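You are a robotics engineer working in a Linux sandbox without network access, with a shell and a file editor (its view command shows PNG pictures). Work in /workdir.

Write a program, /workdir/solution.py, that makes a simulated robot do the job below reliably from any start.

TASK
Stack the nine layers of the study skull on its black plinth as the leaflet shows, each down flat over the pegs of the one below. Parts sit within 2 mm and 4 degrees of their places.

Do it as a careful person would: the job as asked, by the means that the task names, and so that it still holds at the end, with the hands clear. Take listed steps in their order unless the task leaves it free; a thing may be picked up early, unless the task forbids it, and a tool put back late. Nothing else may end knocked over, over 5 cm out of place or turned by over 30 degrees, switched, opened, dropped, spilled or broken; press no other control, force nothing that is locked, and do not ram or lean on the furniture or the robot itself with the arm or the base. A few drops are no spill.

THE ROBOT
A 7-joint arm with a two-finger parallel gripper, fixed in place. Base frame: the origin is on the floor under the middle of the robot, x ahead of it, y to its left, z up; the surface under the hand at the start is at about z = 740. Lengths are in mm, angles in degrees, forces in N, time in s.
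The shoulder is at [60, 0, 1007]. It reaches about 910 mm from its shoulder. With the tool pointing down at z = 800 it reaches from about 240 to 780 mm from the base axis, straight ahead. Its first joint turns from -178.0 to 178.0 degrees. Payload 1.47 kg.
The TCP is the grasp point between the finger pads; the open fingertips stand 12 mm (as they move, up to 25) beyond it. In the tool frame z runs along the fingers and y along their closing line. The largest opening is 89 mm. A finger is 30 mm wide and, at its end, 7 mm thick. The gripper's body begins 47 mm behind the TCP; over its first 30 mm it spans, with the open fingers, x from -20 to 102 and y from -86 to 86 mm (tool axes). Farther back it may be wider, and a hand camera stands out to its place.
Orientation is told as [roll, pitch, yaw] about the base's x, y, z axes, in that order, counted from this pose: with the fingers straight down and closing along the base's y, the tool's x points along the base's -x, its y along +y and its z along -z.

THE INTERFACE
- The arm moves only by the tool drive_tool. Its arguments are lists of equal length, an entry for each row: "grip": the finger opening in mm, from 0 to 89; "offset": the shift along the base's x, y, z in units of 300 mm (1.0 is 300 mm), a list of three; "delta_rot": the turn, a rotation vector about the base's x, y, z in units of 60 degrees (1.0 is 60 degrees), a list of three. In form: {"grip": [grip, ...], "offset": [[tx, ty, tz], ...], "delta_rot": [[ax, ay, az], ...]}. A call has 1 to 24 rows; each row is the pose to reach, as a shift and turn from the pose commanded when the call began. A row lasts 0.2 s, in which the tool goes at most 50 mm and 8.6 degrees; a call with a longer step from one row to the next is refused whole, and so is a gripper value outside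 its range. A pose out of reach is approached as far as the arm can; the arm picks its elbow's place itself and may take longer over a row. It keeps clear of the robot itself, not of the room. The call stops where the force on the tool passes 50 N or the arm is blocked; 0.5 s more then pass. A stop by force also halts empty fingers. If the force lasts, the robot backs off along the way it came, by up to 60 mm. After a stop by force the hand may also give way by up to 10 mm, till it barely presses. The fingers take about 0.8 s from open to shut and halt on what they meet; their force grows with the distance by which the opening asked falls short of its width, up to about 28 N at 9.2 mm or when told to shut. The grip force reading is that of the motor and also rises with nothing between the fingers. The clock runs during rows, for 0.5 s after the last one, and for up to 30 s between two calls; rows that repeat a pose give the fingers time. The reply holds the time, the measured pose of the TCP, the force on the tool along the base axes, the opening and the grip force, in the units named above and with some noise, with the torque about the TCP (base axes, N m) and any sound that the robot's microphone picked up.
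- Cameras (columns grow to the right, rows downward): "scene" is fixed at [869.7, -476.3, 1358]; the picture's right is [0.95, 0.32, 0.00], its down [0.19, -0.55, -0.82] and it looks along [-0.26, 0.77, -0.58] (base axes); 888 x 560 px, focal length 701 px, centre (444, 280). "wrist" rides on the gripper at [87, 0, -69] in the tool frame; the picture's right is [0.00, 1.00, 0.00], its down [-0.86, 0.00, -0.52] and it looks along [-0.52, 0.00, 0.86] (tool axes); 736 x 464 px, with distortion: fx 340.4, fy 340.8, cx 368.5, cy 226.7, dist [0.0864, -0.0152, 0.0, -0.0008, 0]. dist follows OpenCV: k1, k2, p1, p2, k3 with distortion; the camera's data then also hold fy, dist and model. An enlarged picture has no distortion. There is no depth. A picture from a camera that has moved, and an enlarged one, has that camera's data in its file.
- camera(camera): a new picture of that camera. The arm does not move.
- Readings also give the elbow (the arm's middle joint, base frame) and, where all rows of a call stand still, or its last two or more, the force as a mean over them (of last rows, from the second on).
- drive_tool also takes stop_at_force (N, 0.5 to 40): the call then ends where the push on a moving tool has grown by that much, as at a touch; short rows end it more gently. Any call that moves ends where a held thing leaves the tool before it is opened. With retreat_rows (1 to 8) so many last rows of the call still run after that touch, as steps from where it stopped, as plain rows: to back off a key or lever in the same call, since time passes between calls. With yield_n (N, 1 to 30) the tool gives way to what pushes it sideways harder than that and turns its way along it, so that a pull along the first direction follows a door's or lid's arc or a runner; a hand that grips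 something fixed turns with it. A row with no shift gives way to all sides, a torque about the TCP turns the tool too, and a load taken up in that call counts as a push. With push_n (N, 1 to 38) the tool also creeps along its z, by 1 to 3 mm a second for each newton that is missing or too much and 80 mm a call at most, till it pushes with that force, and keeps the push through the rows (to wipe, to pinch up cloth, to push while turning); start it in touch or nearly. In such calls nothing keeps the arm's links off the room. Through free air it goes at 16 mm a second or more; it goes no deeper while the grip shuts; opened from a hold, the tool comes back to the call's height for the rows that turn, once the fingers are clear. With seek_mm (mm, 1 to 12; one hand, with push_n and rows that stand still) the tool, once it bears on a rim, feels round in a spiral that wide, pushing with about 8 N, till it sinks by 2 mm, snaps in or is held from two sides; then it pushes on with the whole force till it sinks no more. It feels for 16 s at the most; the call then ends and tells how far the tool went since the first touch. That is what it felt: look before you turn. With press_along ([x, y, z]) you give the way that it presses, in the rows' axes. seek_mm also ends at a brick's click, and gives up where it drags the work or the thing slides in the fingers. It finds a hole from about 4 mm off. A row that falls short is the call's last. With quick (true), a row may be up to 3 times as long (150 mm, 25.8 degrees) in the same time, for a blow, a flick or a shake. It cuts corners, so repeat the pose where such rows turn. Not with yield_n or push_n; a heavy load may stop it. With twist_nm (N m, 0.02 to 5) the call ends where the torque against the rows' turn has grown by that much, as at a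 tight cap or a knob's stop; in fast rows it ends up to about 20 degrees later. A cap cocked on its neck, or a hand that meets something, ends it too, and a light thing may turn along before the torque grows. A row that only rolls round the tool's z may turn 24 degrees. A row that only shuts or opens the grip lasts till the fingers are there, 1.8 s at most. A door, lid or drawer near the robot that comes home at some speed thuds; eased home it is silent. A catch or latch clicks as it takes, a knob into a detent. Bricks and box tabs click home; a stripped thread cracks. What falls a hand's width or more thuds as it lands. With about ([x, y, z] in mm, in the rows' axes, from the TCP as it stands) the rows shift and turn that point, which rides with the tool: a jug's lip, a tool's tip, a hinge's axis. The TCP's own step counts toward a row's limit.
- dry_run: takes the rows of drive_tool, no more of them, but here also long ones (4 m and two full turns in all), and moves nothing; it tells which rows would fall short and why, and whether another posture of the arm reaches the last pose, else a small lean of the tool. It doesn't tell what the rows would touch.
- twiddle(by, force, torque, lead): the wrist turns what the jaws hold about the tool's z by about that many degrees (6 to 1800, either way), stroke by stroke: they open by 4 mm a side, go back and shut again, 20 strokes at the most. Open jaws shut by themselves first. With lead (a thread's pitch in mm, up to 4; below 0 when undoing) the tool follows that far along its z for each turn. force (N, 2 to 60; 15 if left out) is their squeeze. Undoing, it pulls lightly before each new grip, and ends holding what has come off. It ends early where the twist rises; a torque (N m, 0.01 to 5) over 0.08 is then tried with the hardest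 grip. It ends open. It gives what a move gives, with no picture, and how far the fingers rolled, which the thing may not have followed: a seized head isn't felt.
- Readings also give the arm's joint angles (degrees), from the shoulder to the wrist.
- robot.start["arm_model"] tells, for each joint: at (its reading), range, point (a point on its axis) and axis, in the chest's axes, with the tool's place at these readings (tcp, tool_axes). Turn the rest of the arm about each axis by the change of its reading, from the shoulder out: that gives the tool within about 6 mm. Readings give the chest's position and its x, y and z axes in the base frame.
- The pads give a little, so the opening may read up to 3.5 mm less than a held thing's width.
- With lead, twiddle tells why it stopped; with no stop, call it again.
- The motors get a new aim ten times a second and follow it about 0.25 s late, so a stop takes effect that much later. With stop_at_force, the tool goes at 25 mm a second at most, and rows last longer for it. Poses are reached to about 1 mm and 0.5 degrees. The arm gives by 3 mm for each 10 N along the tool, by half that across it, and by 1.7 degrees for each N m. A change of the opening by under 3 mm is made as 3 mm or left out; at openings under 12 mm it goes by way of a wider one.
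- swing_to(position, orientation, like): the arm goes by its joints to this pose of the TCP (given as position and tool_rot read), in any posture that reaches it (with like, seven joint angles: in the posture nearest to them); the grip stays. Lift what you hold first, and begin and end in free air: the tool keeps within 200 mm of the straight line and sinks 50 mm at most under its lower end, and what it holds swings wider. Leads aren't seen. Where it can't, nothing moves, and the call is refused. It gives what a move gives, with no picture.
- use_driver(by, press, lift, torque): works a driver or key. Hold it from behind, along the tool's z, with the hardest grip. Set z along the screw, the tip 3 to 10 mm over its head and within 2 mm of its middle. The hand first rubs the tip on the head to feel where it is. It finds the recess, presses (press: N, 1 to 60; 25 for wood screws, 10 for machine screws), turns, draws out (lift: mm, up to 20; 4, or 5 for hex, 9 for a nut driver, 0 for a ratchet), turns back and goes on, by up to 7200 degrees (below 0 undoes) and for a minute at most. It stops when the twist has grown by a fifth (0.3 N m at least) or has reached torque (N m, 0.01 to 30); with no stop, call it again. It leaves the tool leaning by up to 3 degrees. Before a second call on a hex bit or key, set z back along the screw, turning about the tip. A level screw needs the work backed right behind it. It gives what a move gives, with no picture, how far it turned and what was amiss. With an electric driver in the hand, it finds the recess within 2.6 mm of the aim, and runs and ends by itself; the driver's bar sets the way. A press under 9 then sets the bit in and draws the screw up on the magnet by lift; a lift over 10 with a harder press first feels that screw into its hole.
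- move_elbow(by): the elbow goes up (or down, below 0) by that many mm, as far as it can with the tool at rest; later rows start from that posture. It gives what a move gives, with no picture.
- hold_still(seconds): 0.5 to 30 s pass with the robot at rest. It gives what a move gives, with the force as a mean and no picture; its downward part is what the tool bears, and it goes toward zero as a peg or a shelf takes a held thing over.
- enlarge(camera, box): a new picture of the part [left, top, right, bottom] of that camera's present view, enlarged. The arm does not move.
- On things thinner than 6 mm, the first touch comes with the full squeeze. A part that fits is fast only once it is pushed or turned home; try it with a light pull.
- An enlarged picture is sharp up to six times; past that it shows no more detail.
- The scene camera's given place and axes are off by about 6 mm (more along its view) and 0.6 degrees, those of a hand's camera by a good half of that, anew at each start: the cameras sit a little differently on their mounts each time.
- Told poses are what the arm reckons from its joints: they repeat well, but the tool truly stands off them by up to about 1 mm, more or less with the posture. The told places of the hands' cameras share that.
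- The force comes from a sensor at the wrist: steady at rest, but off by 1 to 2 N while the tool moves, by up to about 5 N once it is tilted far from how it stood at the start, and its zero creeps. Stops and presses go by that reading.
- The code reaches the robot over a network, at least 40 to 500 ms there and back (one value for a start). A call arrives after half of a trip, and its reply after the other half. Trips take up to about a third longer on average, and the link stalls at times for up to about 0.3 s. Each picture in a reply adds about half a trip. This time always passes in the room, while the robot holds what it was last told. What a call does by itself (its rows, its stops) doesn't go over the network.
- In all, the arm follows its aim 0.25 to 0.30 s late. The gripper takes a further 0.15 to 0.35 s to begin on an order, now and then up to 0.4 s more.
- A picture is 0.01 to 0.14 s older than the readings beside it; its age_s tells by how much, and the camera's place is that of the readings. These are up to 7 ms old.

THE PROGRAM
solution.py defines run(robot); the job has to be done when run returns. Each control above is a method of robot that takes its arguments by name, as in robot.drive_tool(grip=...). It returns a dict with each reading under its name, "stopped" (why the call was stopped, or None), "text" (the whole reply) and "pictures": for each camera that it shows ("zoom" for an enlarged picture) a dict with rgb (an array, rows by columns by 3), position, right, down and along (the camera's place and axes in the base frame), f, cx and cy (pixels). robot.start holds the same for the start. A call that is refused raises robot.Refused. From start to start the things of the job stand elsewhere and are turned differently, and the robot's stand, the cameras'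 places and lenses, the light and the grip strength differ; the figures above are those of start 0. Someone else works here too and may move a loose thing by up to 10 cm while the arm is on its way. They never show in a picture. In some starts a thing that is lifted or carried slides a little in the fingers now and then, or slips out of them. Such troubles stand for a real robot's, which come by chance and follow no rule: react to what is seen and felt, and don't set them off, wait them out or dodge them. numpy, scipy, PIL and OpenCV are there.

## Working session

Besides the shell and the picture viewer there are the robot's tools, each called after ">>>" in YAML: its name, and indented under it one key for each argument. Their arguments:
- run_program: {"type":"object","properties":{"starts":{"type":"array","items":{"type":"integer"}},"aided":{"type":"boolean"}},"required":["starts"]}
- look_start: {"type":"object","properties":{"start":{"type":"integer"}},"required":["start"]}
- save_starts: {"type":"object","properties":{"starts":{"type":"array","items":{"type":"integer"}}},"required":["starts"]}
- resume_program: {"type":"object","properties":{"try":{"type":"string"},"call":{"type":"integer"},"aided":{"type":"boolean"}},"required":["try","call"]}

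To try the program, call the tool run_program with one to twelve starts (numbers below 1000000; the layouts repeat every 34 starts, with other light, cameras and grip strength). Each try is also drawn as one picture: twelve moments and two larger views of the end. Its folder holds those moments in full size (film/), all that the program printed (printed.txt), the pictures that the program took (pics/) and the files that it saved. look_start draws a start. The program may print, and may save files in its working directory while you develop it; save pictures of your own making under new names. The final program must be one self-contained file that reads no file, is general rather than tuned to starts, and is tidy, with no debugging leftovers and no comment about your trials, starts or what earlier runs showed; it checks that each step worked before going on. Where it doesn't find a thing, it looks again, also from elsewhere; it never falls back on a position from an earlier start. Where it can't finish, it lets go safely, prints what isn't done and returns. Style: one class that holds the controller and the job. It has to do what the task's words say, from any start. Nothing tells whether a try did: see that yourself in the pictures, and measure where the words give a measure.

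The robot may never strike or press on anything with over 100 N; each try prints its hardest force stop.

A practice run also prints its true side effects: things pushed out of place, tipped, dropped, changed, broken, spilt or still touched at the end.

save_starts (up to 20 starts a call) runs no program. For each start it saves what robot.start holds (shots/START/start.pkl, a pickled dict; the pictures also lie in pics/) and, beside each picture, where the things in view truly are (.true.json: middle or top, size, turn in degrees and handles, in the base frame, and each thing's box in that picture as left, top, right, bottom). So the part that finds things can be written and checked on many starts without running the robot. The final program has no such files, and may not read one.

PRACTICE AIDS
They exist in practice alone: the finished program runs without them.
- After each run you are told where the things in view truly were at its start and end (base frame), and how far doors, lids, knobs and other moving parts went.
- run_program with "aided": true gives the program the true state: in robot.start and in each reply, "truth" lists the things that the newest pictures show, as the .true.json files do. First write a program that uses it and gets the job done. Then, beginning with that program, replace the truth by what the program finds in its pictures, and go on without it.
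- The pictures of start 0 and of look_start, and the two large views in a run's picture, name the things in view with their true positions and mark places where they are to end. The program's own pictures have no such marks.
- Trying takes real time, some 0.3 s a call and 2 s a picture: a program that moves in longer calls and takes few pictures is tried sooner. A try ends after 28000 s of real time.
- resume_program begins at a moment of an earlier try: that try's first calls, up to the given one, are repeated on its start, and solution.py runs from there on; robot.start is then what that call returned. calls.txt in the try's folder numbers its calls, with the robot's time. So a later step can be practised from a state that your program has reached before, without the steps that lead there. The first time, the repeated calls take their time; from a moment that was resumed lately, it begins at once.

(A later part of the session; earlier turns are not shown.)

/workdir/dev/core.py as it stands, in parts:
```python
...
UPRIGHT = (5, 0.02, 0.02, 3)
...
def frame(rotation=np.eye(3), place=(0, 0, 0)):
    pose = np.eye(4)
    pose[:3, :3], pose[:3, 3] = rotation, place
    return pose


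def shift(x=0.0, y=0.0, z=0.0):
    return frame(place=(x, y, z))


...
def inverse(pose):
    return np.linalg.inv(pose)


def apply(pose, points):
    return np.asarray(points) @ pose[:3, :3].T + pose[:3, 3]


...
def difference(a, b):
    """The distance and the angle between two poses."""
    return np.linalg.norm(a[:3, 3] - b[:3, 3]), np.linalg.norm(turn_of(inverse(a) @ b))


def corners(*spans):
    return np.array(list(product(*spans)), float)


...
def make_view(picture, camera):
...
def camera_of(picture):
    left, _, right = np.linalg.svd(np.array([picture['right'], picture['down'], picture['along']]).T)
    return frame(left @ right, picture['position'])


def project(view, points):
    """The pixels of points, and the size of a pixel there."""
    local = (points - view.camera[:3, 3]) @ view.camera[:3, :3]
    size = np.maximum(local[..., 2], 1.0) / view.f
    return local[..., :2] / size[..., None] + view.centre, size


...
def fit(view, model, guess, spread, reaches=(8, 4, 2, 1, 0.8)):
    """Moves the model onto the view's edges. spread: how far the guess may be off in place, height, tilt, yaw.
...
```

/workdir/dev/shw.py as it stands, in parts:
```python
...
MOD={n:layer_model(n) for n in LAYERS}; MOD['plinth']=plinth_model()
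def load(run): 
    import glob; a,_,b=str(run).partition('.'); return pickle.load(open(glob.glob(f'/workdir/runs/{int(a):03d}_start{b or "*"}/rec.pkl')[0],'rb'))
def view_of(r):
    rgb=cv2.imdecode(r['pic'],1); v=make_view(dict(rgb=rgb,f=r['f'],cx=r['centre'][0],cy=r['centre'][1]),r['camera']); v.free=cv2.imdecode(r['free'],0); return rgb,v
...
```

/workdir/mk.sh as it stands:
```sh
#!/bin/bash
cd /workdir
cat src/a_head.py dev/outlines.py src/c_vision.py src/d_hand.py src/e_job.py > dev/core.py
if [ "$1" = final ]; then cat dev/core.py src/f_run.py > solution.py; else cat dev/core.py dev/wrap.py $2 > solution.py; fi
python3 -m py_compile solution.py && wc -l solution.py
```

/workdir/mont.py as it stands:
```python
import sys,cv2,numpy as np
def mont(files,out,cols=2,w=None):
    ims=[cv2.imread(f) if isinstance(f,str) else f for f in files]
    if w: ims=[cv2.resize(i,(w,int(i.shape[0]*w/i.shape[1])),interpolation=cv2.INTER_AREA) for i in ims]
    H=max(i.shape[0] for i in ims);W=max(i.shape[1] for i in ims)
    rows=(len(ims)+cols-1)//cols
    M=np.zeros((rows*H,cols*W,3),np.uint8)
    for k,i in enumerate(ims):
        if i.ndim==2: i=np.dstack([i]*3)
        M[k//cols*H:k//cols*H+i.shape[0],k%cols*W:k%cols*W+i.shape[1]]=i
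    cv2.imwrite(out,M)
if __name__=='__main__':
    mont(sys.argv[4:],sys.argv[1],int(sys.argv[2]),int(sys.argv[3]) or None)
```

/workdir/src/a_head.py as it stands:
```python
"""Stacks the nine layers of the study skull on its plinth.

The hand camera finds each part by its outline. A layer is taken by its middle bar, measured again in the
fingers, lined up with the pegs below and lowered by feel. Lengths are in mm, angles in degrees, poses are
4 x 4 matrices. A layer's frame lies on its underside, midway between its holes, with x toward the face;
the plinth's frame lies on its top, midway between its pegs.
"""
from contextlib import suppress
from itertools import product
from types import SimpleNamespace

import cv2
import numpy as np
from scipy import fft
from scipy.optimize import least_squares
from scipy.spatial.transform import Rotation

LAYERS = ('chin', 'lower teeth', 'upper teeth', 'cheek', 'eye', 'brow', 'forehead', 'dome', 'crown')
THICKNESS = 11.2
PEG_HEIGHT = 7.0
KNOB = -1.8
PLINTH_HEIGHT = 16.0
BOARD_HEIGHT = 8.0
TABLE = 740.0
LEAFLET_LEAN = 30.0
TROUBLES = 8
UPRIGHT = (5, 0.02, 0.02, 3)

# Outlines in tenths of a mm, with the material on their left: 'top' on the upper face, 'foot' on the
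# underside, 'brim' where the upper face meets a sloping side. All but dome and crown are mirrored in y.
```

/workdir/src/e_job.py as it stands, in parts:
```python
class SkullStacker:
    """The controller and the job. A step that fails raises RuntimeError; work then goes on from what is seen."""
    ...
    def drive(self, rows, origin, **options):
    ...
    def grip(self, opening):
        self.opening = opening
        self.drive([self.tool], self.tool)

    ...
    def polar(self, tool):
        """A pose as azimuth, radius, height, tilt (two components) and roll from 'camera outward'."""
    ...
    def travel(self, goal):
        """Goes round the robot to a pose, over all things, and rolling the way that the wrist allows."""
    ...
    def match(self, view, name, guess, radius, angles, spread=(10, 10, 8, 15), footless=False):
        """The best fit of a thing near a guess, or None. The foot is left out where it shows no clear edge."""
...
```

```bash
cd /workdir && sed -n 268,375p src/e_job.py; cat dev/wrap.py; cat dev/x_fault.py; cat dev/mkf.sh; cat dev/sub.py; cat tr.sh; cat dev/t_plan.py
```

```text
            model = self.models[name]
            for guess in search(view, marks_of(name, model), plane, 480, range(0, 360, 5), 2.5, 4):
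                found = fit(view, model, guess, (10, 4, 4, 10), (6, 3, 2, 1.5))
                if found.score > best[name]:
                    best[name], self.places[name] = found.score, found.pose

    def find_leaflet(self):
        """Finds the leaflet that stands behind the plinth, to keep the hand off it."""
        first = self.robot.start['pictures']['scene']
        plane = spin(z=heading(self.places['plinth'][:3, 3])) @ shift(700, 0, TABLE)
        for get_view in (lambda: make_view(first, camera_of(first)), self.scene_view, self.look):
            view = get_view()
            for guess in search(view, marks_of('leaflet', None), plane, 500, range(-80, 81, 2), 10, 8):
                found = fit(view, self.models['leaflet'], guess @ spin(y=LEAFLET_LEAN - 90), (40, 10, 1, 5),
                            (60, 30, 15, 8, 4))
                if found.score > 0.62:
                    self.places['leaflet'] = found.pose
                    return

    def calibrate(self):
        """Finds how the hand camera truly sits, but for its height, by looking at one layer from several sides."""
        def stations(name):
            azimuth = self.polar(self.places[name])[0]
            middle = shift(*self.places[name][:2, 3], TABLE + BOARD_HEIGHT + THICKNESS) @ spin(z=azimuth)
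            return [middle @ spin(z=roll) @ shift(x, y, z) @ OUTWARD for roll, x, y, z in (
                (-20, 40, 0, 170), (-50, 0, 50, 95), (-135, 0, 0, 70), (50, 0, -50, 95), (135, 0, 0, 70))]

        def misses(values):
            error, pose = (frame(turn(v[3:]), v[:3]) for v in (values[:6], values[6:]))
            seen = [(apply(inverse(tool @ error @ self.camera) @ last @ pose, found.points) * found.planes).sum(1)
                    + 0.15 * found.size for tool, found in sightings]
            return np.concatenate([*seen, values[:6] / [5, 5, 0.01, 0.5, 0.5, 0.5]])

        for name in sorted(LAYERS[1:6], key=lambda name: abs(self.polar(self.places[name])[1] - 470)):
            if not all(map(self.allows, stations(name))):
                continue
            sightings = []
            for station in stations(name):
                self.travel(station)
                found = self.sight(name)
                if not found:
                    break
                sightings.append((self.tool, found))
            else:
                last = self.places[name]
                result = least_squares(misses, np.zeros(12))
                if np.std(result.fun) < 0.3:
                    self.mount_error = frame(turn(result.x[3:6]), result.x[:3])
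                    return
        raise RuntimeError('the hand camera could not be calibrated')

    def view_plinth(self):
        """A view from over one end of the plinth, where none of its sides shows."""
        plinth = levelled(self.places['plinth'])
        ends = [plinth @ spin(z=yaw) @ shift(5, 0, self.stacked * THICKNESS + 130) @ spin(y=-10) @ OUTWARD
                for yaw in (0, 180)]
        self.opening = WIDE
        self.travel(self.pulled_in(min(ends, key=lambda end: abs(self.polar(end)[5]))))
        return self.look(np.vstack([self.outline('plinth', plinth, 8),
                                    self.outline(LAYERS[self.stacked], plinth @ seat(self.stacked), 8)]))

    def calibrate_height(self):
        """Sets the hand camera's height on the tool by the plinth, whose top is at a known height."""
        found = self.match(self.view_plinth(), 'plinth', levelled(self.places['plinth']), 30, range(-10, 11, 5),
                           (10, 10, 0.3, 15))
        if not found:
            raise RuntimeError('the plinth is not where it was')
        excess = found.pose[2, 3] - TABLE - PLINTH_HEIGHT
        self.mount_error = shift(z=excess) @ self.mount_error
        self.places['plinth'] = shift(z=-excess) @ levelled(found.pose)

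    def calibrate_tips(self, floor):
        """Finds how far the fingertips truly stand out, by lowering them on a surface whose height was seen."""
        lowest = apply(self.tool, corners((-15, 15), (0,), (tip_length(self.width),)))[:, 2].min()
        early = self.feel_down(shift(z=floor - 7 - lowest) @ self.tool, 4) - 7
        if abs(early) < 5.5:
            self.tip_error = self.tip_error @ shift(z=early)
            self.camera = shift(z=-early) @ self.camera
            self.read(self.reply)

    # ---- Picking

    def can_hold(self, tool):
        return self.allows(tool) and self.allows(shift(z=25) @ tool)

    def plan(self, name, pose, direct_only):
        """The best hold on a layer at a pose. It is direct if the arm can keep it all the way to the stack."""
        if name not in self.holds:
            self.holds[name] = holds_of(name, self.models[name])
        target = self.places['plinth'] @ seat(LAYERS.index(name))
        best, least = None, np.inf
        for hold in sorted(self.holds[name], key=lambda hold: hold.cost):
            if hold.cost < least and (hold.firm or not direct_only) and self.can_hold(pose @ hold.tool):
                upright = tilt_of(hold.tool) < 20
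                hold.direct = hold.firm and (upright or direct_only) and self.can_hold(target @ hold.tool)
                rolls = [abs(self.polar(end @ hold.tool)[5]) for end in (pose, target)[:1 + hold.direct]]
                hold.effort = hold.cost + 50 * (not hold.direct) + sum(0.01 * r + 0.5 * max(r - 140, 0) for r in rolls)
                if hold.effort < least and (hold.direct or not direct_only):
                    best, least = hold, hold.effort
        return best

    def approach(self, name, direct_only):
        """Brings the fingers over a layer, looking at it again till it lies where it was last seen."""
        for _ in range(6):
            before = self.places[name]
            hold = self.plan(name, before, direct_only)
            if not hold:
                self.lost.add(name)


# ---------------- practice-only logging
import pickle, time, traceback
CX={'chin':9.2,'lower teeth':12.5,'upper teeth':-3.5,'cheek':2.9,'eye':-12.1,'brow':.4,'forehead':-14.1,'dome':.4,'crown':-4.2,'plinth':7}
def pstr(T): return str(np.round(T[:3,3],2).tolist())+str(np.round(turn_of(T),2).tolist())
class Spy:
    def __init__(s,robot): s.r=robot; s.start=robot.start; s.Refused=robot.Refused; s.f=open('trace.txt','w'); s.truth={}; s.pic=None; s.n=0
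    def log(s,*a): print(*a,file=s.f); s.f.flush()
    def __getattr__(s,k):
        def call(**kw):
            r=getattr(s.r,k)(**kw); s.n+=1
            if 'position' in r and k!='camera':
                extra=[l for l in r['text'].split('\n') if l.split(':')[0] not in ('clock','position','tool_rot','force','wrist_torque','gripper_width','finger_force','joint angles','elbow','chest position','chest axes',"joints allow a turn about the tool's z of")]
                s.log('   .',s.n,k[:5],len(kw.get('grip',[])),r['clock'],r['position'],r['tool_rot'],'F',r['force'],'w',r['gripper_width'],'ff',r['finger_force'],'q',[round(q) for q in r["joint angles"]],r['stopped'] or '',' '.join(extra)[:200])
            else: s.pic=list(r['pictures'].values())[0]
            t=r.get('truth')
            if t:
                for x in (t['things'] if isinstance(t,dict) else t):
                    n=x['name'].replace(' layer','').replace('skull ','')
                    if n in CX:
                        o=s.truth.get(n)
                        if o and (np.abs(np.subtract(o['centre'],x['centre'])).max()>1.5) and not (s.job.held and s.job.held.name==n): s.log('   T moved',n,o['centre'],o.get('yaw'),'->',x['centre'],x.get('yaw'),x.get('tilt'))
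                        s.truth[n]=x
            return r
        return call
class Dev(SkullStacker):
    rec=[]
    def match(s,view,name,guess,*a,**k):
        f=super().match(view,name,guess,*a,**k)
        who=traceback.extract_stack()[-2].name
        s.rec.append(dict(who=who,name=name,guess=guess,a=a,k=k,pic=cv2.imencode('.png',s.robot.pic['rgb'])[1],f=view.f,centre=view.centre,camera=view.camera,free=cv2.imencode('.png',view.free)[1],tool=s.tool,found=f and f.pose,truth=dict(s.robot.truth),width=s.width))
        s.robot.log(' M',len(s.rec)-1,who,name,'NONE' if not f else f'sup {f.support:.2f} sc {f.score:.2f} vs guess {pstr(inverse(guess)@f.pose)} z {f.pose[2,3]:.2f} tilt {tilt_of(f.pose):.2f}')
        return f
    def calibrate(s):
        super().calibrate(); s.robot.log('MOUNT',pstr(s.mount_error))
    def calibrate_height(s):
        super().calibrate_height(); s.robot.log('MOUNT',pstr(s.mount_error))
    def calibrate_tips(s,floor):
        super().calibrate_tips(floor); s.robot.log('TIPS',s.tip_error[2,3].round(2)); print('tips',s.tip_error[2,3].round(2))
    def nudge(s,name):
        s.robot.log('NUDGE',name); s.offs.append('N'); p=s.pegs.copy(); super().nudge(name); s.robot.log(' nudged by',pstr(inverse(p)@s.pegs))
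    def pick_out(s,view,best,middle):
        super().pick_out(view,best,middle); s.robot.log('SURVEY',{k[:5]:round(float(v),2) for k,v in best.items()})
    def pick(s,name,**k):
        s.robot.log('PICK',name); return super().pick(name,**k)
    def approach(s,name,d):
        h=super().approach(name,d); s.robot.log(' HOLD x',h.x,'pitch',round(tilt_of(h.tool)),'open',h.opening,'cost',round(h.cost,1),'firm',h.firm,'direct',h.direct,'r/roll',s.polar(s.places[name]@h.tool)[[1,5]].round()); return h
    def seek_holes(s): super().seek_holes(); s.robot.log('SEEK',[l for l in s.reply['text'].split('\n') if 'went since' in l],s.reply['stopped'])
    def let_go(s):
        w=s.held.opening; super().let_go()
    def set_aside(s): s.robot.log('SET ASIDE'); super().set_aside()
    def locate(s,name): s.robot.log('LOCATE',name); super().locate(name); s.robot.log(' located',pstr(s.places[name]))
    def find_stack(s): s.robot.log('FIND STACK'); super().find_stack()
    def clear_hand(s): s.robot.log('TROUBLE'); super().clear_hand()
    def find_leaflet(s): super().find_leaflet(); s.robot.log('LEAFLET',pstr(s.places['leaflet']) if 'leaflet' in s.places else 'NONE')
    def is_seated(s,name):
        r=super().is_seated(name); s.robot.log(' SEATED',name,r,pstr(s.offset),'trim',s.trim.round(2)); s.offs.append(s.offset[:2,3].round(1).tolist()); return r
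    offs=[]
    def feel_down(s,goal,force):
        g=super().feel_down(goal,force); s.robot.log(' feel_down left',round(g,2),'xy',np.round((s.tool-goal)[:2,3],2)); return g
def run(robot):
    spy=Spy(robot); d=Dev(spy); spy.job=d; t0=time.time()
    try: d.work()
    except Exception: traceback.print_exc()
    finally:
        pickle.dump(d.rec,open('rec.pkl','wb')); print('real',round(time.time()-t0),'calls',spy.n,'clock',d.reply['clock'],'offsets',str(d.offs).replace(', ',','))

# ---------------- practice-only fault injection
TROUBLES=25
def fumble(s,why):
    s.robot.log('FAULT',why,s.held.name); print('fault',why,s.held.name)
    for g in (s.held.opening+1,0):
        s.robot.drive_tool(grip=[float(g)]*2,offset=[[0,0,0]]*2,delta_rot=[[0,0,0]]*2)
    s.grip(0)
_init=Dev.__init__
def init(s,robot):
    _init(s,robot); s.rng=np.random.default_rng(int(abs(robot.start['position'][0]*10+robot.start['position'][1]*1000))+SEED)
    s.faults=dict(zip(s.rng.permutation(9)[:NF].tolist(),s.rng.choice(KINDS,NF).tolist())); s.faults.update(FIXED); print('plan',s.faults)
Dev.__init__=init
_ms=Dev.measure_stack
def ms(s):
    f=s.faults.get(s.stacked)
    if f=='onlayer':
        del s.faults[s.stacked]
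        rest=[n for n in LAYERS[s.stacked+1:] if s.polar(s.places[n])[1]<640]
        if rest:
            p=s.places[s.rng.choice(rest)]; az,r=s.polar(p)[:2]; t=s.polar(s.tool)
            s.travel(s.lifted(shift(*s.rng.uniform(-45,45,2))@s.from_polar(az,r,*t[2:]))); fumble(s,f)
    _ms(s)
    above=lambda h:shift(z=h)@s.aim()@inverse(s.held.pose)
    if f in('hover','high','edge','moved','side'): del s.faults[s.stacked]
    if f=='hover': s.land(above(30),above(11)); fumble(s,f)
    if f=='high': s.land(above(30)); fumble(s,f)
    if f=='edge': s.land(blend(s.tool,above(30),s.rng.uniform(.3,.85))); fumble(s,f)
    if f=='side': fumble(s,f)
    if f=='moved':
        a=s.rng.uniform(0,6.28); d=shift(*(s.rng.uniform(25,70)*np.array([np.cos(a),np.sin(a)])))
        s.robot.log('FAULT moved',d[:2,3]); print('fault moved',s.held.name,d[:2,3].round()); s.pegs=d@s.pegs; s.places['plinth']=d@s.places['plinth']
Dev.measure_stack=ms
_fd=Dev.feel_down
def fd(s,goal,force):
    if force==6 and s.faults.get(s.stacked)=='slide':
        del s.faults[s.stacked]; a=s.rng.uniform(0,6.28); d=shift(*(s.rng.uniform(2,5)*np.array([np.cos(a),np.sin(a)])))
        s.robot.log('FAULT slide',d[:2,3]); print('fault slide',s.held.name,d[:2,3].round(1)); s.held.pose=inverse(s.tool)@inverse(d)@s.tool@s.held.pose; s.land(d@s.tool); goal=d@goal
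    return _fd(s,goal,force)
Dev.feel_down=fd
#!/bin/bash
# mkf.sh SEED NF "kinds" "{fixed}"
cd /workdir; (echo; echo "SEED=$1; NF=$2; KINDS='$3'.split(); FIXED=${4:-dict()}"; cat dev/x_fault.py) > /tmp/xf.py; ./mk.sh dev /tmp/xf.py
def sub(path, pairs):
    s=open(path).read()
    for a,b in pairs:
        assert s.count(a)==1,(path,a,s.count(a))
        s=s.replace(a,b)
    open(path,'w').write(s)
#!/bin/bash
# tr.sh RUN_start : trace without the plain calls
grep -v "^   \." /workdir/runs/$1/trace.txt | cut -c1-${2:-170}
import sys,time,pickle,json; sys.path[:0]=['/workdir','/workdir/dev']
from t_search import truths
from core import *
LF=pickle.load(open('dev/leaflets.pkl','rb')); holds={}
for s in range(34):
    st=pickle.load(open(f'shots/{s}/start.pkl','rb')); T=truths(json.load(open(f'shots/{s}/pics/000_scene.true.json'))['things'])
    j=SkullStacker(SimpleNamespace(start=st)); j.holds=holds; j.places=dict(T); j.places['leaflet']=LF[s]@shift(float(sys.argv[1]))@spin(y=-60); o=[]
    j.places.setdefault('crown',shift(0,0,0)); j.spots=[j.polar(T[n])[:2] for n in LAYERS if n in T]
    for k,n in enumerate(LAYERS):
        j.stacked=k; j.held=None
        if n not in T: o.append(n+'?'); continue
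        t0=time.time(); h=j.plan(n,T[n],False)
        if h is None: o.append(f'{n}:NONE'); continue
        if not h.direct:
            t=f"{n}:RELAY {'bar' if h.firm else 'PEG'} p{tilt_of(h.tool):.0f} roll{j.polar(T[n]@h.tool)[5]:.0f}"
            j.tool=T[n]@h.tool; j.held=SimpleNamespace(name=n,pose=inverse(h.tool))
            try: P=j.free_place(); t+=f" to r{j.polar(P)[1]:.0f} d{difference(P,T[n])[0]:.0f} turn{difference(P,T[n])[1]:.0f} {time.time()-t0:.1f}s"
            except RuntimeError: t+=' NO PLACE'
            o.append(t)
        elif h.cost>8: o.append(f"{n}:p{tilt_of(h.tool):.0f} c{h.cost:.0f} roll{j.polar(T[n]@h.tool)[5]:.0f},{j.polar(T['plinth']@h.tool)[5]:.0f}")
    print(s,o)
```

```bash
cd /workdir && cat dev/shw.py; cat dev/t_off.py; ls dev runs | head -150
```

```text
import sys,pickle; sys.path[:0]=['/workdir','/workdir/dev']
from core import *
from mont import mont
MOD={n:layer_model(n) for n in LAYERS}; MOD['plinth']=plinth_model()
def load(run): 
    import glob; a,_,b=str(run).partition('.'); return pickle.load(open(glob.glob(f'/workdir/runs/{int(a):03d}_start{b or "*"}/rec.pkl')[0],'rb'))
def view_of(r):
    rgb=cv2.imdecode(r['pic'],1); v=make_view(dict(rgb=rgb,f=r['f'],cx=r['centre'][0],cy=r['centre'][1]),r['camera']); v.free=cv2.imdecode(r['free'],0); return rgb,v
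def show(r,tag=''):
    rgb,v=view_of(r); im=rgb[...,::-1].copy(); m=MOD[r['name']]
    cv2.drawContours(im,cv2.findContours(v.free,cv2.RETR_LIST,cv2.CHAIN_APPROX_SIMPLE)[0],-1,(255,100,0),1)
    P=r['found'] if r['found'] is not None else r['guess']
    f=fit(v,m,P,(.01,.01,.01,.01),(.8,))
    eye=apply(inverse(P),v.camera[:3,3]); ray=m[:,:3]-eye; sl=(ray[:,:2]*m[:,3:5]).sum(1)/-ray[:,2]
    for pts,col in ((m[(sl>=m[:,5])&(sl<=m[:,6]),:3],(0,0,255)),(getattr(f,'points',np.zeros((0,3))),(0,200,0))):
        for p in project(v,apply(P,pts))[0]: cv2.circle(im,tuple(np.round(p.clip(-999,1999)*16).astype(int).tolist()),18,col,-1,cv2.LINE_AA,4)
    cv2.putText(im,f"{tag} {r['who']} {r['name']} {f.support:.2f}",(5,20),0,.6,(255,0,255),2); return im
if __name__=='__main__':
    ims=[]
    for a in sys.argv[1:]:
        if '.' in a: R=load(a); run=a
        else: ims.append(show(R[int(a)],run+':'+a))
    mont(ims,'/workdir/a.png',3 if len(ims)>4 else 2,600 if len(ims)>4 else 736)
import sys,glob; sys.path[:0]=['/workdir','/workdir/dev']
from shw import *
np.set_printoptions(precision=2,suppress=True,linewidth=220)
CX={'chin':9.2,'lower teeth':12.5,'upper teeth':-3.5,'cheek':2.9,'eye':-12.1,'brow':.4,'forehead':-14.1,'dome':.4,'crown':-4.2,'plinth':7}
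ALL={}
for run in sys.argv[1:]:
    R=load(run); rows={}
    for r in R:
        if r['found'] is None: continue
        if r['who']=='measure_stack':
            k=0 if r['name']=='pegs' else LAYERS.index(r['name'])+1
            rows.setdefault(k,{})['side']=r
        if r['who']=='is_seated' and r['name']!='plinth': cur=LAYERS.index(r['name']); rows[cur]['seat']=r
        if r['who']=='is_seated' and r['name']=='plinth': rows[cur]['pl']=r
    P=levelled(rows[0]['side']['found'])
    out={}
    for k in range(8):
        d=rows[k]; n=LAYERS[k]; m=MOD[n]; m=m[m[:,2]>1]
        v1=view_of(d['seat'])[1]; v2=view_of(d['pl'])[1]
        def at(T,z): T=levelled(T); T[2,3]=z; return T
        a=fit(v1,m,at(d['seat']['found'],756+k*11.2),(3,.02,.02,3),(2,1,.8)); b=fit(v2,MOD['plinth'],at(d['pl']['found'],756),(3,.02,.02,3),(2,1,.8))
        b2=fit(v2,MOD['plinth'],b.pose,(3,3,.02,3),(2,1,.8)); a2=fit(v1,m,at(a.pose,b2.pose[2,3]+k*11.2),(3,.02,.02,3),(2,1,.8))
        a3=fit(v1,m,a.pose,(3,3,.02,3),(2,1,.8))
        o=lambda a,b:(inverse(b@seat(k))@a)[:2,3]
        T=d['pl']['truth']; Pt=shift(*T['plinth']['centre'][:2],756)@spin(z=heading(b.pose[:3,0]))@shift(-7)
        for key,val in dict(old=o(d['seat']['found'],d['pl']['found']),level=o(a.pose,b.pose),zfree=o(a2.pose,b2.pose),zboth=o(a3.pose,b2.pose),side=o(rows[k+1]['side']['found'],P),truth=apply(inverse(Pt@seat(k)),T[n]['centre'])[:2]-[CX[n],0],plinth=(inverse(P)@b.pose)[:2,3],z=[b2.pose[2,3]-756,a3.pose[2,3]-756-k*11.2]).items(): out.setdefault(key,[]).append(val)
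    print(run)
    for key,val in out.items(): val=np.array(val); print('  ',key.ljust(6),val[:,0],val[:,1]); ALL.setdefault(key,[]).append(val)
ALL={k:np.array(v) for k,v in ALL.items()}
for key in ('old','level','zfree','zboth','side'):
    e=ALL[key]-ALL['truth']; print(key,'mean by layer',e.mean(0).T); e=e-e.mean(0); print('   sd',e.std((0,1)),'within run',(e-e.mean(1,keepdims=True)).std((0,1)), 'rel. chin, top 3',(e[:,5:].mean(1)-e[:,:2].mean(1)).std(0))
dev:
base.py
bias.py
build.py
calib0.pkl
calib0.py
calib1.py
collect.py
collect2.py
core.py
crownT.pkl
crownfr.py
export.py
knob.py
leaflets.pkl
lean.py
lines.pkl
mkf.sh
ortho.py
outlines.py
pegs.py
plinth.py
rel.py
show_lines.py
shw.py
sub.py
t1.py
t_f.py
t_leaf.py
t_leaf2.py
t_off.py
t_parts.py
t_pl.py
t_pl2.py
t_plan.py
t_search.py
t_tr.py
vis.py
wrap.py
x_fault.py
x_tip.py
x_touch.py

runs:
002_start1
004_start0
005_start3
006_start3
007_start3
008_start3
009_start3
010_start3
011_start0
011_start1
011_start19
011_start7
012_start1
012_start12
012_start19
012_start22
012_start33
012_start5
013_start1
014_start1
015_start19
016_start12
017_start0
017_start1
017_start12
017_start19
017_start21
017_start22
017_start24
017_start26
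018_start0
018_start1
018_start12
018_start26
018_start27
018_start29
018_start30
018_start9
019_start1
019_start10
019_start12
019_start15
019_start2
019_start32
```

```bash
cd /workdir && cp -r src src_v4 && grep -n "is_seated plinth" runs/018_start9/trace.txt | cut -c1-150 | head -12; grep "is_seated plinth" runs/018_start26/trace.txt | head -3| cut -c1-150
```

```text
66: M 13 is_seated plinth sup 0.86 sc 0.79 vs guess [0.29, 0.26, -0.0][-0.0, -0.0, -0.03] z 756.43 tilt 0.00
114: M 23 is_seated plinth sup 0.76 sc 0.62 vs guess [1.27, 0.38, 0.0][-0.0, 0.0, 0.17] z 755.47 tilt 0.00
131: M 27 is_seated plinth sup 0.77 sc 0.63 vs guess [-0.13, 0.22, 0.0][-0.0, 0.0, 0.49] z 755.47 tilt 0.00
156: M 34 is_seated plinth sup 0.79 sc 0.59 vs guess [0.06, 0.51, -0.0][-0.0, -0.0, 0.39] z 756.23 tilt 0.00
182: M 41 is_seated plinth sup 0.74 sc 0.47 vs guess [0.25, -0.37, -0.0][-0.0, -0.0, 0.02] z 756.01 tilt 0.00
207: M 48 is_seated plinth sup 0.73 sc 0.45 vs guess [0.06, 0.19, -0.0][-0.0, -0.0, 0.03] z 756.17 tilt 0.00
232: M 55 is_seated plinth sup 0.79 sc 0.47 vs guess [0.32, 0.47, -0.0][0.0, -0.0, 0.21] z 756.05 tilt 0.00
277: M 65 is_seated plinth sup 0.72 sc 0.46 vs guess [0.01, 0.44, 0.0][-0.0, -0.0, 0.1] z 755.08 tilt 0.00
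302: M 72 is_seated plinth sup 0.70 sc 0.48 vs guess [0.08, 0.71, 0.0][-0.0, -0.0, -0.06] z 755.79 tilt 0.00
331: M 79 is_seated plinth sup 0.70 sc 0.49 vs guess [-0.14, 0.54, 0.0][-0.0, -0.0, -0.05] z 755.46 tilt 0.00
 M 12 is_seated plinth sup 0.72 sc 0.65 vs guess [0.08, 0.04, -0.0][0.0, 0.0, -0.13] z 757.37 tilt 0.00
 M 19 is_seated plinth sup 0.84 sc 0.69 vs guess [0.82, -0.11, -0.0][-0.0, 0.0, -0.65] z 756.60 tilt 0.01
 M 26 is_seated plinth sup 0.87 sc 0.65 vs guess [1.18, -0.5, -0.0][-0.0, -0.0, -0.26] z 756.50 tilt 0.00
```

```bash
cd /workdir && python3 dev/shw.py 18.9 72 79 18.26 12 19 && echo ok
```

```text
ok
```

View /workdir/a.png

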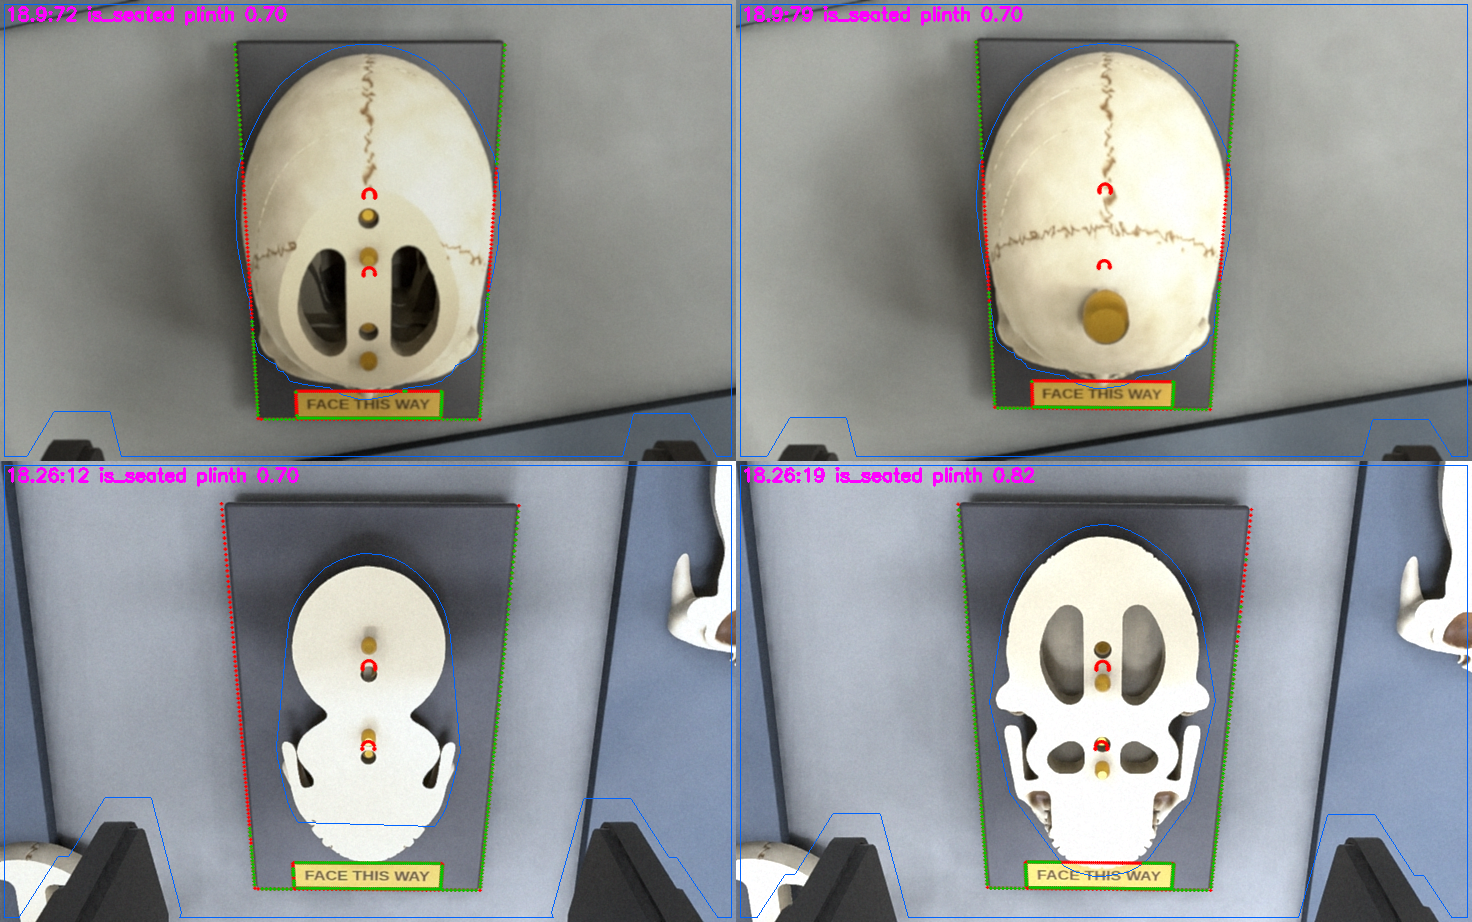

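```bash
cd /workdir && cat > dev/t_pls.py <<'E'
import sys,glob; sys.path[:0]=['/workdir','/workdir/dev']
from shw import *
from multiprocessing import Pool
np.set_printoptions(precision=2,suppress=True,linewidth=220)
def one(run):
    R=load(run); o=[]
    j=SimpleNamespace(models=MOD,held=None)
    for i,r in enumerate(R):
        if r['who']=='is_seated' and r['name']=='plinth':
            v=view_of(r)[1]; g=r['guess']
            a=fit(v,MOD['plinth'],g,UPRIGHT); b=fit(v,MOD['plinth'],g,(5,3,.02,3))
            false=[]
            for dx,dy in ((12,0),(-12,0),(20,0),(-20,0),(36,0),(-36,0),(0,12),(0,-15),(15,0),(-15,0)):
                g2=g@shift(dx,dy); f=SkullStacker.match(j,v,'plinth',g2,5,[0],(5,3,.02,3))
                if f and difference(f.pose,g2)[0]<4.5: false.append((dx,dy,round(f.support,2)))
            o.append((i,a.support,b.support,(b.pose-g)[2,3],*(inverse(a.pose)@b.pose)[:2,3]))
            if false: print(run,i,false)
    return run,np.array(o)
if __name__=='__main__':
    runs=[f"{int(d.split('/')[-1][:3])}.{d.split('start')[1]}" for d in sorted(glob.glob('/workdir/runs/01[89]*'))]
    with Pool(6) as p:
        for run,o in p.imap(one,runs): print(run,'\n level',o[:,1],'\n zfree',o[:,2],'\n dz',o[:,3],'\n dx',o[:,4],'\n dy',o[:,5])
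E
nproc; time python3 dev/t_pls.py
```

```text
2
18.27 12 [(36, 0, np.float64(0.7))]
18.27 19 [(36, 0, np.float64(0.85)), (-36, 0, np.float64(0.63))]
18.27 27 [(36, 0, np.float64(0.85))]
18.27 55 [(36, 0, np.float64(0.87))]
18.27 69 [(36, 0, np.float64(0.91))]
19.10 35 [(36, 0, np.float64(0.87))]
18.29 12 [(36, 0, np.float64(0.69))]
18.29 19 [(36, 0, np.float64(0.85)), (-36, 0, np.float64(0.62))]
18.29 26 [(36, 0, np.float64(0.87))]
18.29 40 [(36, 0, np.float64(0.88))]
18.29 54 [(36, 0, np.float64(0.88))]
18.29 61 [(36, 0, np.float64(0.89))]
18.29 75 [(36, 0, np.float64(0.88))]
18.9 13 [(36, 0, np.float64(0.75))]
18.9 23 [(36, 0, np.float64(0.79)), (-36, 0, np.float64(0.73))]
18.9 27 [(-20, 0, np.float64(0.62)), (36, 0, np.float64(0.81))]
18.9 34 [(-20, 0, np.float64(0.77)), (36, 0, np.float64(0.78)), (-36, 0, np.float64(0.89))]
18.9 65 [(-20, 0, np.float64(0.62)), (36, 0, np.float64(0.74))]
18.9 79 [(-36, 0, np.float64(0.75))]
18.1 12 [(36, 0, np.float64(0.71))]
18.1 19 [(-36, 0, np.float64(0.66))]
18.1 30 [(36, 0, np.float64(0.87))]
18.1 44 [(36, 0, np.float64(0.87))]
18.1 58 [(36, 0, np.float64(0.88))]
18.1 62 [(36, 0, np.float64(0.88))]
18.1 69 [(36, 0, np.float64(0.88))]
18.1 76 [(36, 0, np.float64(0.91))]
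19.15 12 [(20, 0, np.float64(0.62)), (36, 0, np.float64(0.71))]
19.15 20 [(36, 0, np.float64(0.85))]
19.15 49 [(36, 0, np.float64(0.89))]
19.15 53 [(36, 0, np.float64(0.89))]
19.15 87 [(36, 0, np.float64(0.88))]
19.15 94 [(36, 0, np.float64(0.89))]
19.15 124 [(36, 0, np.float64(0.9))]
19.15 131 [(36, 0, np.float64(0.91))]
18.0 18 [(36, 0, np.float64(0.87)), (-36, 0, np.float64(0.68))]
18.0 25 [(36, 0, np.float64(0.87)), (-36, 0, np.float64(0.73)), (-15, 0, np.float64(0.61))]
18.0 33 [(36, 0, np.float64(0.85)), (-36, 0, np.float64(0.88)), (-15, 0, np.float64(0.64))]
19.1 12 [(36, 0, np.float64(0.72))]
19.1 19 [(36, 0, np.float64(0.84)), (-36, 0, np.float64(0.64))]
19.1 47 [(36, 0, np.float64(0.85))]
19.1 61 [(36, 0, np.float64(0.88))]
19.1 68 [(36, 0, np.float64(0.87))]
19.1 91 [(36, 0, np.float64(0.88))]
19.1 98 [(36, 0, np.float64(0.91))]
19.1 102 [(36, 0, np.float64(0.86))]
18.12 15 [(20, 0, np.float64(0.65)), (36, 0, np.float64(0.88))]
18.12 22 [(36, 0, np.float64(0.87)), (-36, 0, np.float64(0.74))]
18.12 29 [(36, 0, np.float64(0.85)), (-36, 0, np.float64(0.88)), (-15, 0, np.float64(0.66))]
18.12 57 [(36, 0, np.float64(0.76))]
18.12 64 [(36, 0, np.float64(0.79))]
18.30 13 [(20, 0, np.float64(0.63))]
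18.30 20 [(36, 0, np.float64(0.84)), (-36, 0, np.float64(0.61))]
18.30 28 [(36, 0, np.float64(0.86))]
18.30 35 [(36, 0, np.float64(0.87))]
18.30 42 [(36, 0, np.float64(0.88))]
18.30 49 [(36, 0, np.float64(0.88))]
18.30 56 [(36, 0, np.float64(0.88))]
18.30 63 [(36, 0, np.float64(0.87))]
18.30 70 [(36, 0, np.float64(0.88))]
19.2 21 [(36, 0, np.float64(0.87))]
19.2 28 [(36, 0, np.float64(0.87)), (-36, 0, np.float64(0.74))]
19.2 44 [(-20, 0, np.float64(0.66)), (36, 0, np.float64(0.83)), (-36, 0, np.float64(0.89))]
19.2 77 [(-20, 0, np.float64(0.65))]
18.26 12 [(36, 0, np.float64(0.88))]
18.26 19 [(36, 0, np.float64(0.88)), (-36, 0, np.float64(0.73)), (-15, 0, np.float64(0.61))]
18.26 26 [(36, 0, np.float64(0.86)), (-36, 0, np.float64(0.87)), (-15, 0, np.float64(0.64))]
18.26 30 [(36, 0, np.float64(0.84)), (-36, 0, np.float64(0.9))]
18.26 58 [(36, 0, np.float64(0.77))]
19.12 15 [(36, 0, np.float64(0.88))]
19.12 22 [(36, 0, np.float64(0.88)), (-36, 0, np.float64(0.72)), (-15, 0, np.float64(0.61))]
19.12 29 [(36, 0, np.float64(0.86)), (-36, 0, np.float64(0.88))]
19.32 19 [(36, 0, np.float64(0.73))]
19.32 46 [(36, 0, np.float64(0.86))]
19.32 53 [(36, 0, np.float64(0.87))]
19.32 62 [(36, 0, np.float64(0.85))]
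19.32 70 [(36, 0, np.float64(0.87))]
19.32 77 [(36, 0, np.float64(0.86))]
19.32 87 [(36, 0, np.float64(0.86))]
18.0 
 level [0.88 0.89 0.88 0.84 0.86 0.87 0.86 0.87 0.86] 
 zfree [0.89 0.89 0.88 0.84 0.86 0.87 0.86 0.86 0.88] 
 dz [-0.7   0.07  0.06  0.03  0.04  0.18 -0.03  0.81  0.79] 
 dx [ 0.52 -0.05 -0.04 -0.02 -0.02 -0.11  0.02 -0.45 -0.42] 
 dy [-0.05  0.    0.    0.    0.    0.01 -0.    0.02  0.  ]
18.1 
 level [0.9  0.97 0.98 0.98 0.97 0.95 0.97 0.97 0.98 0.97] 
 zfree [0.98 0.98 0.98 0.98 0.98 0.98 0.97 0.97 0.98 0.97] 
 dz [ 0.42 -0.23 -0.03 -0.15 -0.39 -0.75 -0.21 -0.06 -0.18 -0.11] 
 dx [-0.03 -0.01  0.    0.01  0.01  0.02  0.01  0.    0.    0.  ] 
 dy [-0.01 -0.   -0.    0.   -0.03  0.01 -0.01  0.   -0.   -0.  ]
18.12 
 level [0.92 0.94 0.98 0.92 0.95 0.97 0.95 0.88 0.9 ] 
 zfree [0.92 0.93 0.98 0.92 0.95 0.96 0.94 0.95 0.97] 
 dz [-0.01  0.48  0.14  0.48  0.65  0.44  0.71  1.33  1.29] 
 dx [ 0.01 -0.35 -0.1  -0.33 -0.41 -0.27 -0.42 -0.77 -0.71] 
 dy [ 0.   -0.    0.   -0.    0.01  0.02  0.   -0.15  0.13]
18.26 
 level [0.72 0.84 0.87 0.87 0.84 0.83 0.83 0.85 0.86 0.85] 
 zfree [0.9  0.89 0.87 0.88 0.85 0.85 0.83 0.86 0.86 0.85] 
 dz [-1.32 -0.78 -0.41 -0.43 -0.47 -0.52 -0.19 -0.15  0.    0.18] 
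 dx [ 1.03  0.58  0.3   0.3   0.32  0.34  0.12  0.09 -0.   -0.1 ] 
 dy [ 0.27 -0.08 -0.01 -0.01 -0.03 -0.05 -0.   -0.    0.    0.  ]
18.27 
 level [0.78 0.88 0.86 0.96 0.96 0.98 0.97 0.96 0.96] 
 zfree [0.88 0.88 0.85 0.96 0.96 0.98 0.96 0.97 0.96] 
 dz [ 0.66  0.26  0.16 -0.2  -0.16  0.01  0.09  0.95  1.14] 
 dx [-0.09 -0.01 -0.01  0.01  0.01 -0.   -0.   -0.02 -0.04] 
 dy [-0.   -0.   -0.   -0.02 -0.02  0.    0.01  0.13 -0.03]
18.29 
 level [0.75 0.82 0.84 0.82 0.83 0.97 0.97 0.97 0.96] 
 zfree [0.87 0.87 0.85 0.83 0.83 0.97 0.98 0.97 0.97] 
 dz [1.1  0.69 0.43 0.43 0.18 0.13 0.87 0.87 1.  ] 
 dx [-0.08 -0.04 -0.02 -0.02 -0.01 -0.   -0.02 -0.03 -0.03] 
 dy [ 0.   -0.02 -0.    0.03  0.02  0.   -0.12  0.11  0.11]
18.30 
 level [0.71 0.92 0.85 0.99 0.98 0.98 0.98 0.98 0.98] 
 zfree [0.9  0.91 0.87 0.98 0.98 0.97 0.97 0.97 0.98] 
 dz [0.91 0.26 0.55 0.11 0.21 0.39 0.6  0.39 0.28] 
 dx [-0.04 -0.   -0.03 -0.   -0.01 -0.01 -0.03 -0.02 -0.01] 
 dy [-0.15 -0.01  0.01  0.02  0.02  0.04  0.06  0.03  0.  ]
18.9 
 level [0.86 0.76 0.77 0.79 0.74 0.73 0.79 0.72 0.7  0.7 ] 
 zfree [0.84 0.76 0.77 0.76 0.72 0.71 0.77 0.74 0.74 0.72] 
 dz [-0.61  0.31  0.05 -0.56 -0.35 -0.24 -0.18  0.87  0.32  0.64] 
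 dx [ 0.51 -0.24 -0.04  0.42  0.25  0.16  0.12 -0.55 -0.19 -0.37] 
 dy [ 0.03 -0.01 -0.    0.06  0.    0.01  0.01 -0.07 -0.02 -0.03]
19.1 
 level [0.86 0.98 0.98 0.98 0.98 0.98 0.98 0.98 0.97 0.96 0.98 0.98 0.97] 
 zfree [0.98 0.98 0.98 0.98 0.98 0.98 0.98 0.98 0.98 0.98 0.97 0.97 0.97] 
 dz [ 0.82 -0.39 -0.11 -0.05  0.08 -0.09 -0.26 -0.26 -0.19 -0.48  0.11  0.33  0.19] 
 dx [-0.05 -0.01  0.    0.   -0.    0.    0.01  0.01  0.01  0.02 -0.   -0.01 -0.  ] 
 dy [-0.01 -0.   -0.    0.    0.    0.01 -0.03 -0.   -0.02 -0.03 -0.01 -0.01  0.02]
19.10 
 level [0.98 0.97 0.98 0.97 0.1  0.11 0.09 0.12 0.09] 
 zfree [0.98 0.98 0.98 0.96 0.13 0.1  0.11 0.12 0.14] 
 dz [ 0.17 -0.23  0.12  0.47  1.57  0.57  0.22  1.33  1.06] 
 dx [ 0.01  0.   -0.   -0.01 -0.16 -0.   -0.31  0.16  1.62] 
 dy [ 0.    0.   -0.    0.01  0.38  0.23  0.64  0.06  0.39]
19.12 
 level [0.88 0.88 0.87 0.84 0.85 0.04 0.05 0.06 0.04] 
 zfree [0.88 0.88 0.87 0.84 0.84 0.04 0.04 0.05 0.05] 
 dz [ 0.26  0.41  0.22  0.6   0.6  -0.87  0.62  0.15  0.34] 
 dx [-0.2  -0.3  -0.15 -0.4  -0.38  0.77 -0.39  0.02 -2.27] 
 dy [ 0.    0.01  0.    0.03  0.05  0.01  0.14 -0.36  0.01]
19.15 
 level [0.97 0.97 0.97 0.96 0.98 0.97 0.97 0.97 0.97 0.97] 
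 zfree [0.99 0.98 0.98 0.97 0.98 0.97 0.97 0.97 0.97 0.97] 
 dz [ 0.2  -0.05 -0.13 -0.16  0.1   0.14 -0.08  0.5   0.24  0.12] 
 dx [-0.    0.    0.01  0.01 -0.   -0.    0.   -0.01 -0.01 -0.  ] 
 dy [-0.   -0.    0.01 -0.    0.   -0.   -0.    0.05 -0.   -0.  ]
19.2 
 level [0.78 0.89 0.9  0.96 0.93 0.95 0.96 0.94 0.9  0.95] 
 zfree [0.9  0.88 0.91 0.96 0.93 0.95 0.96 0.96 0.98 0.98] 
 dz [-0.98 -0.46 -0.49  0.07 -0.06 -0.14 -0.19  0.69  1.41  1.27] 
 dx [ 0.75  0.35  0.35 -0.05  0.04  0.09  0.12 -0.41 -0.82 -0.73] 
 dy [ 0.18  0.   -0.01 -0.   -0.   -0.   -0.    0.02  0.02  0.04]
19.32 
 level [0.75 0.88 0.93 0.98 0.97 0.97 0.97 0.97 0.97 0.96 0.97 0.97] 
 zfree [0.89 0.91 0.91 0.96 0.96 0.97 0.96 0.95 0.96 0.95 0.93 0.94] 
 dz [-0.83 -0.37  0.4   0.64  0.58  0.91  0.9   0.72  0.87  0.41  1.01  1.54] 
 dx [ 0.05  0.01 -0.01 -0.04 -0.03 -0.06 -0.02 -0.03 -0.02 -0.02 -0.03 -0.05] 
 dy [-0.13 -0.05  0.05  0.07  0.07  0.12  0.12  0.07  0.12  0.03  0.09  0.12]
real	0m22.076s
user	0m40.830s
sys	0m0.870s
```

```bash
cd /workdir && cat > dev/x_hand.py <<'E'

def run(robot):
    j=SkullStacker(robot); sc=robot.start['pictures']['scene']; C=camera_of(sc)
    out=[]
    P=np.array([470,80,1000.]); d=P-C[:3,3]; d/=np.linalg.norm(d); r=np.cross([0,0,-1],d); r/=np.linalg.norm(r); dn=np.cross(d,r)
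    for tag,y in (('front',r),('side',d)):
        best=min((frame(np.c_[np.cross(s*y,dn),s*y,dn],P) for s in (1,-1)),key=lambda T:abs(j.polar(T)[5]))
        j.travel(best)
        for w in (89,20):
            j.grip(w); j.drive([j.tool]*4,j.tool)
            v=make_view(sc,C); px=project(v,apply(j.tool,corners((-110,110),(-110,110),(40,-200))))[0]
            pic=robot.enlarge(camera='scene',box=[int(a) for a in (*px.min(0).clip(0),*px.max(0))])['pictures']['zoom']
            out.append((tag,w,j.tool,j.width,pic))
    import pickle; pickle.dump(out,open('hand.pkl','wb'))
E
./mk.sh dev dev/x_hand.py
```

```text
1211 solution.py
```

>>> run_program:
  starts: [0]

```text
start 0: the program ran to its end; ended at 28 s after 15 calls; force stops 0; side effects: none; picture: runs/020_start0/film.png
truly, at the start (base frame, mm): skull plinth middle [637.0, 255.0, 751.0], turned -47.0 degrees; chin layer middle [667.0, 85.0, 757.0], turned -47.0 degrees; lower teeth layer middle [512.0, 467.0, 757.0], turned -58.0 degrees; upper teeth layer middle [873.0, 115.0, 757.0], turned -47.0 degrees; cheek layer middle [796.0, 204.0, 757.0], turned -47.0 degrees; eye layer middle [387.0, 245.0, 757.0], turned 46.0 degrees; brow layer middle [744.0, -4.0, 757.0], turned -47.0 degrees; forehead layer middle [430.0, 593.0, 757.0], turned -23.0 degrees; dome layer middle [215.0, 418.0, 754.0], turned -77.0 degrees; crown layer middle [340.0, 515.0, 762.0], turned 30.0 degrees; skull board middle [392.0, 415.0, 744.0], turned -43.0 degrees; layer board middle [771.0, 101.0, 744.0], turned -47.0 degrees
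truly, at the end (base frame, mm): skull plinth middle [637.0, 255.0, 751.0], turned -47.0 degrees; chin layer middle [667.0, 85.0, 757.0], turned -47.0 degrees; lower teeth layer middle [512.0, 467.0, 757.0], turned -58.0 degrees; upper teeth layer middle [873.0, 115.0, 757.0], turned -47.0 degrees; cheek layer middle [796.0, 204.0, 757.0], turned -47.0 degrees; eye layer middle [387.0, 245.0, 757.0], turned 46.0 degrees; brow layer middle [744.0, -4.0, 757.0], turned -47.0 degrees; forehead layer middle [430.0, 593.0, 757.0], turned -23.0 degrees; dome layer middle [215.0, 418.0, 754.0], turned -77.0 degrees; crown layer middle [340.0, 515.0, 762.0], turned 30.0 degrees; layer board middle [771.0, 101.0, 744.0], turned -47.0 degrees; skull board middle [392.0, 415.0, 744.0], turned -43.0 degrees
```

```bash
cd /workdir && cat > dev/t_hand.py <<'E'
import sys,pickle; sys.path[:0]=['/workdir','/workdir/dev']
from core import *
from mont import mont
ims=[]
for tag,w,T,width,pic in pickle.load(open('runs/020_start0/hand.pkl','rb')):
    v=make_view(pic,camera_of(pic)); im=pic['rgb'][...,::-1].copy()
    pt=lambda a,z:tuple(project(v,apply(T,[(0,a,z) if tag=='front' else (a,0,z)]))[0][0].round().astype(int).tolist())
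    for a in range(-100,101,20): cv2.line(im,pt(a,40),pt(a,-200),(0,255,255) if a else (0,0,255),1); cv2.putText(im,str(a),pt(a,48),0,.35,(255,0,255),1)
    for z in range(-200,41,20): cv2.line(im,pt(-100,z),pt(100,z),(0,255,255) if z else (0,0,255),1); cv2.putText(im,str(z),pt(105,z),0,.4,(255,0,255),1)
    ims.append(im)
mont(ims,'a.png',2,800)
E
python3 dev/t_hand.py && echo ok
```

```text
ok
```

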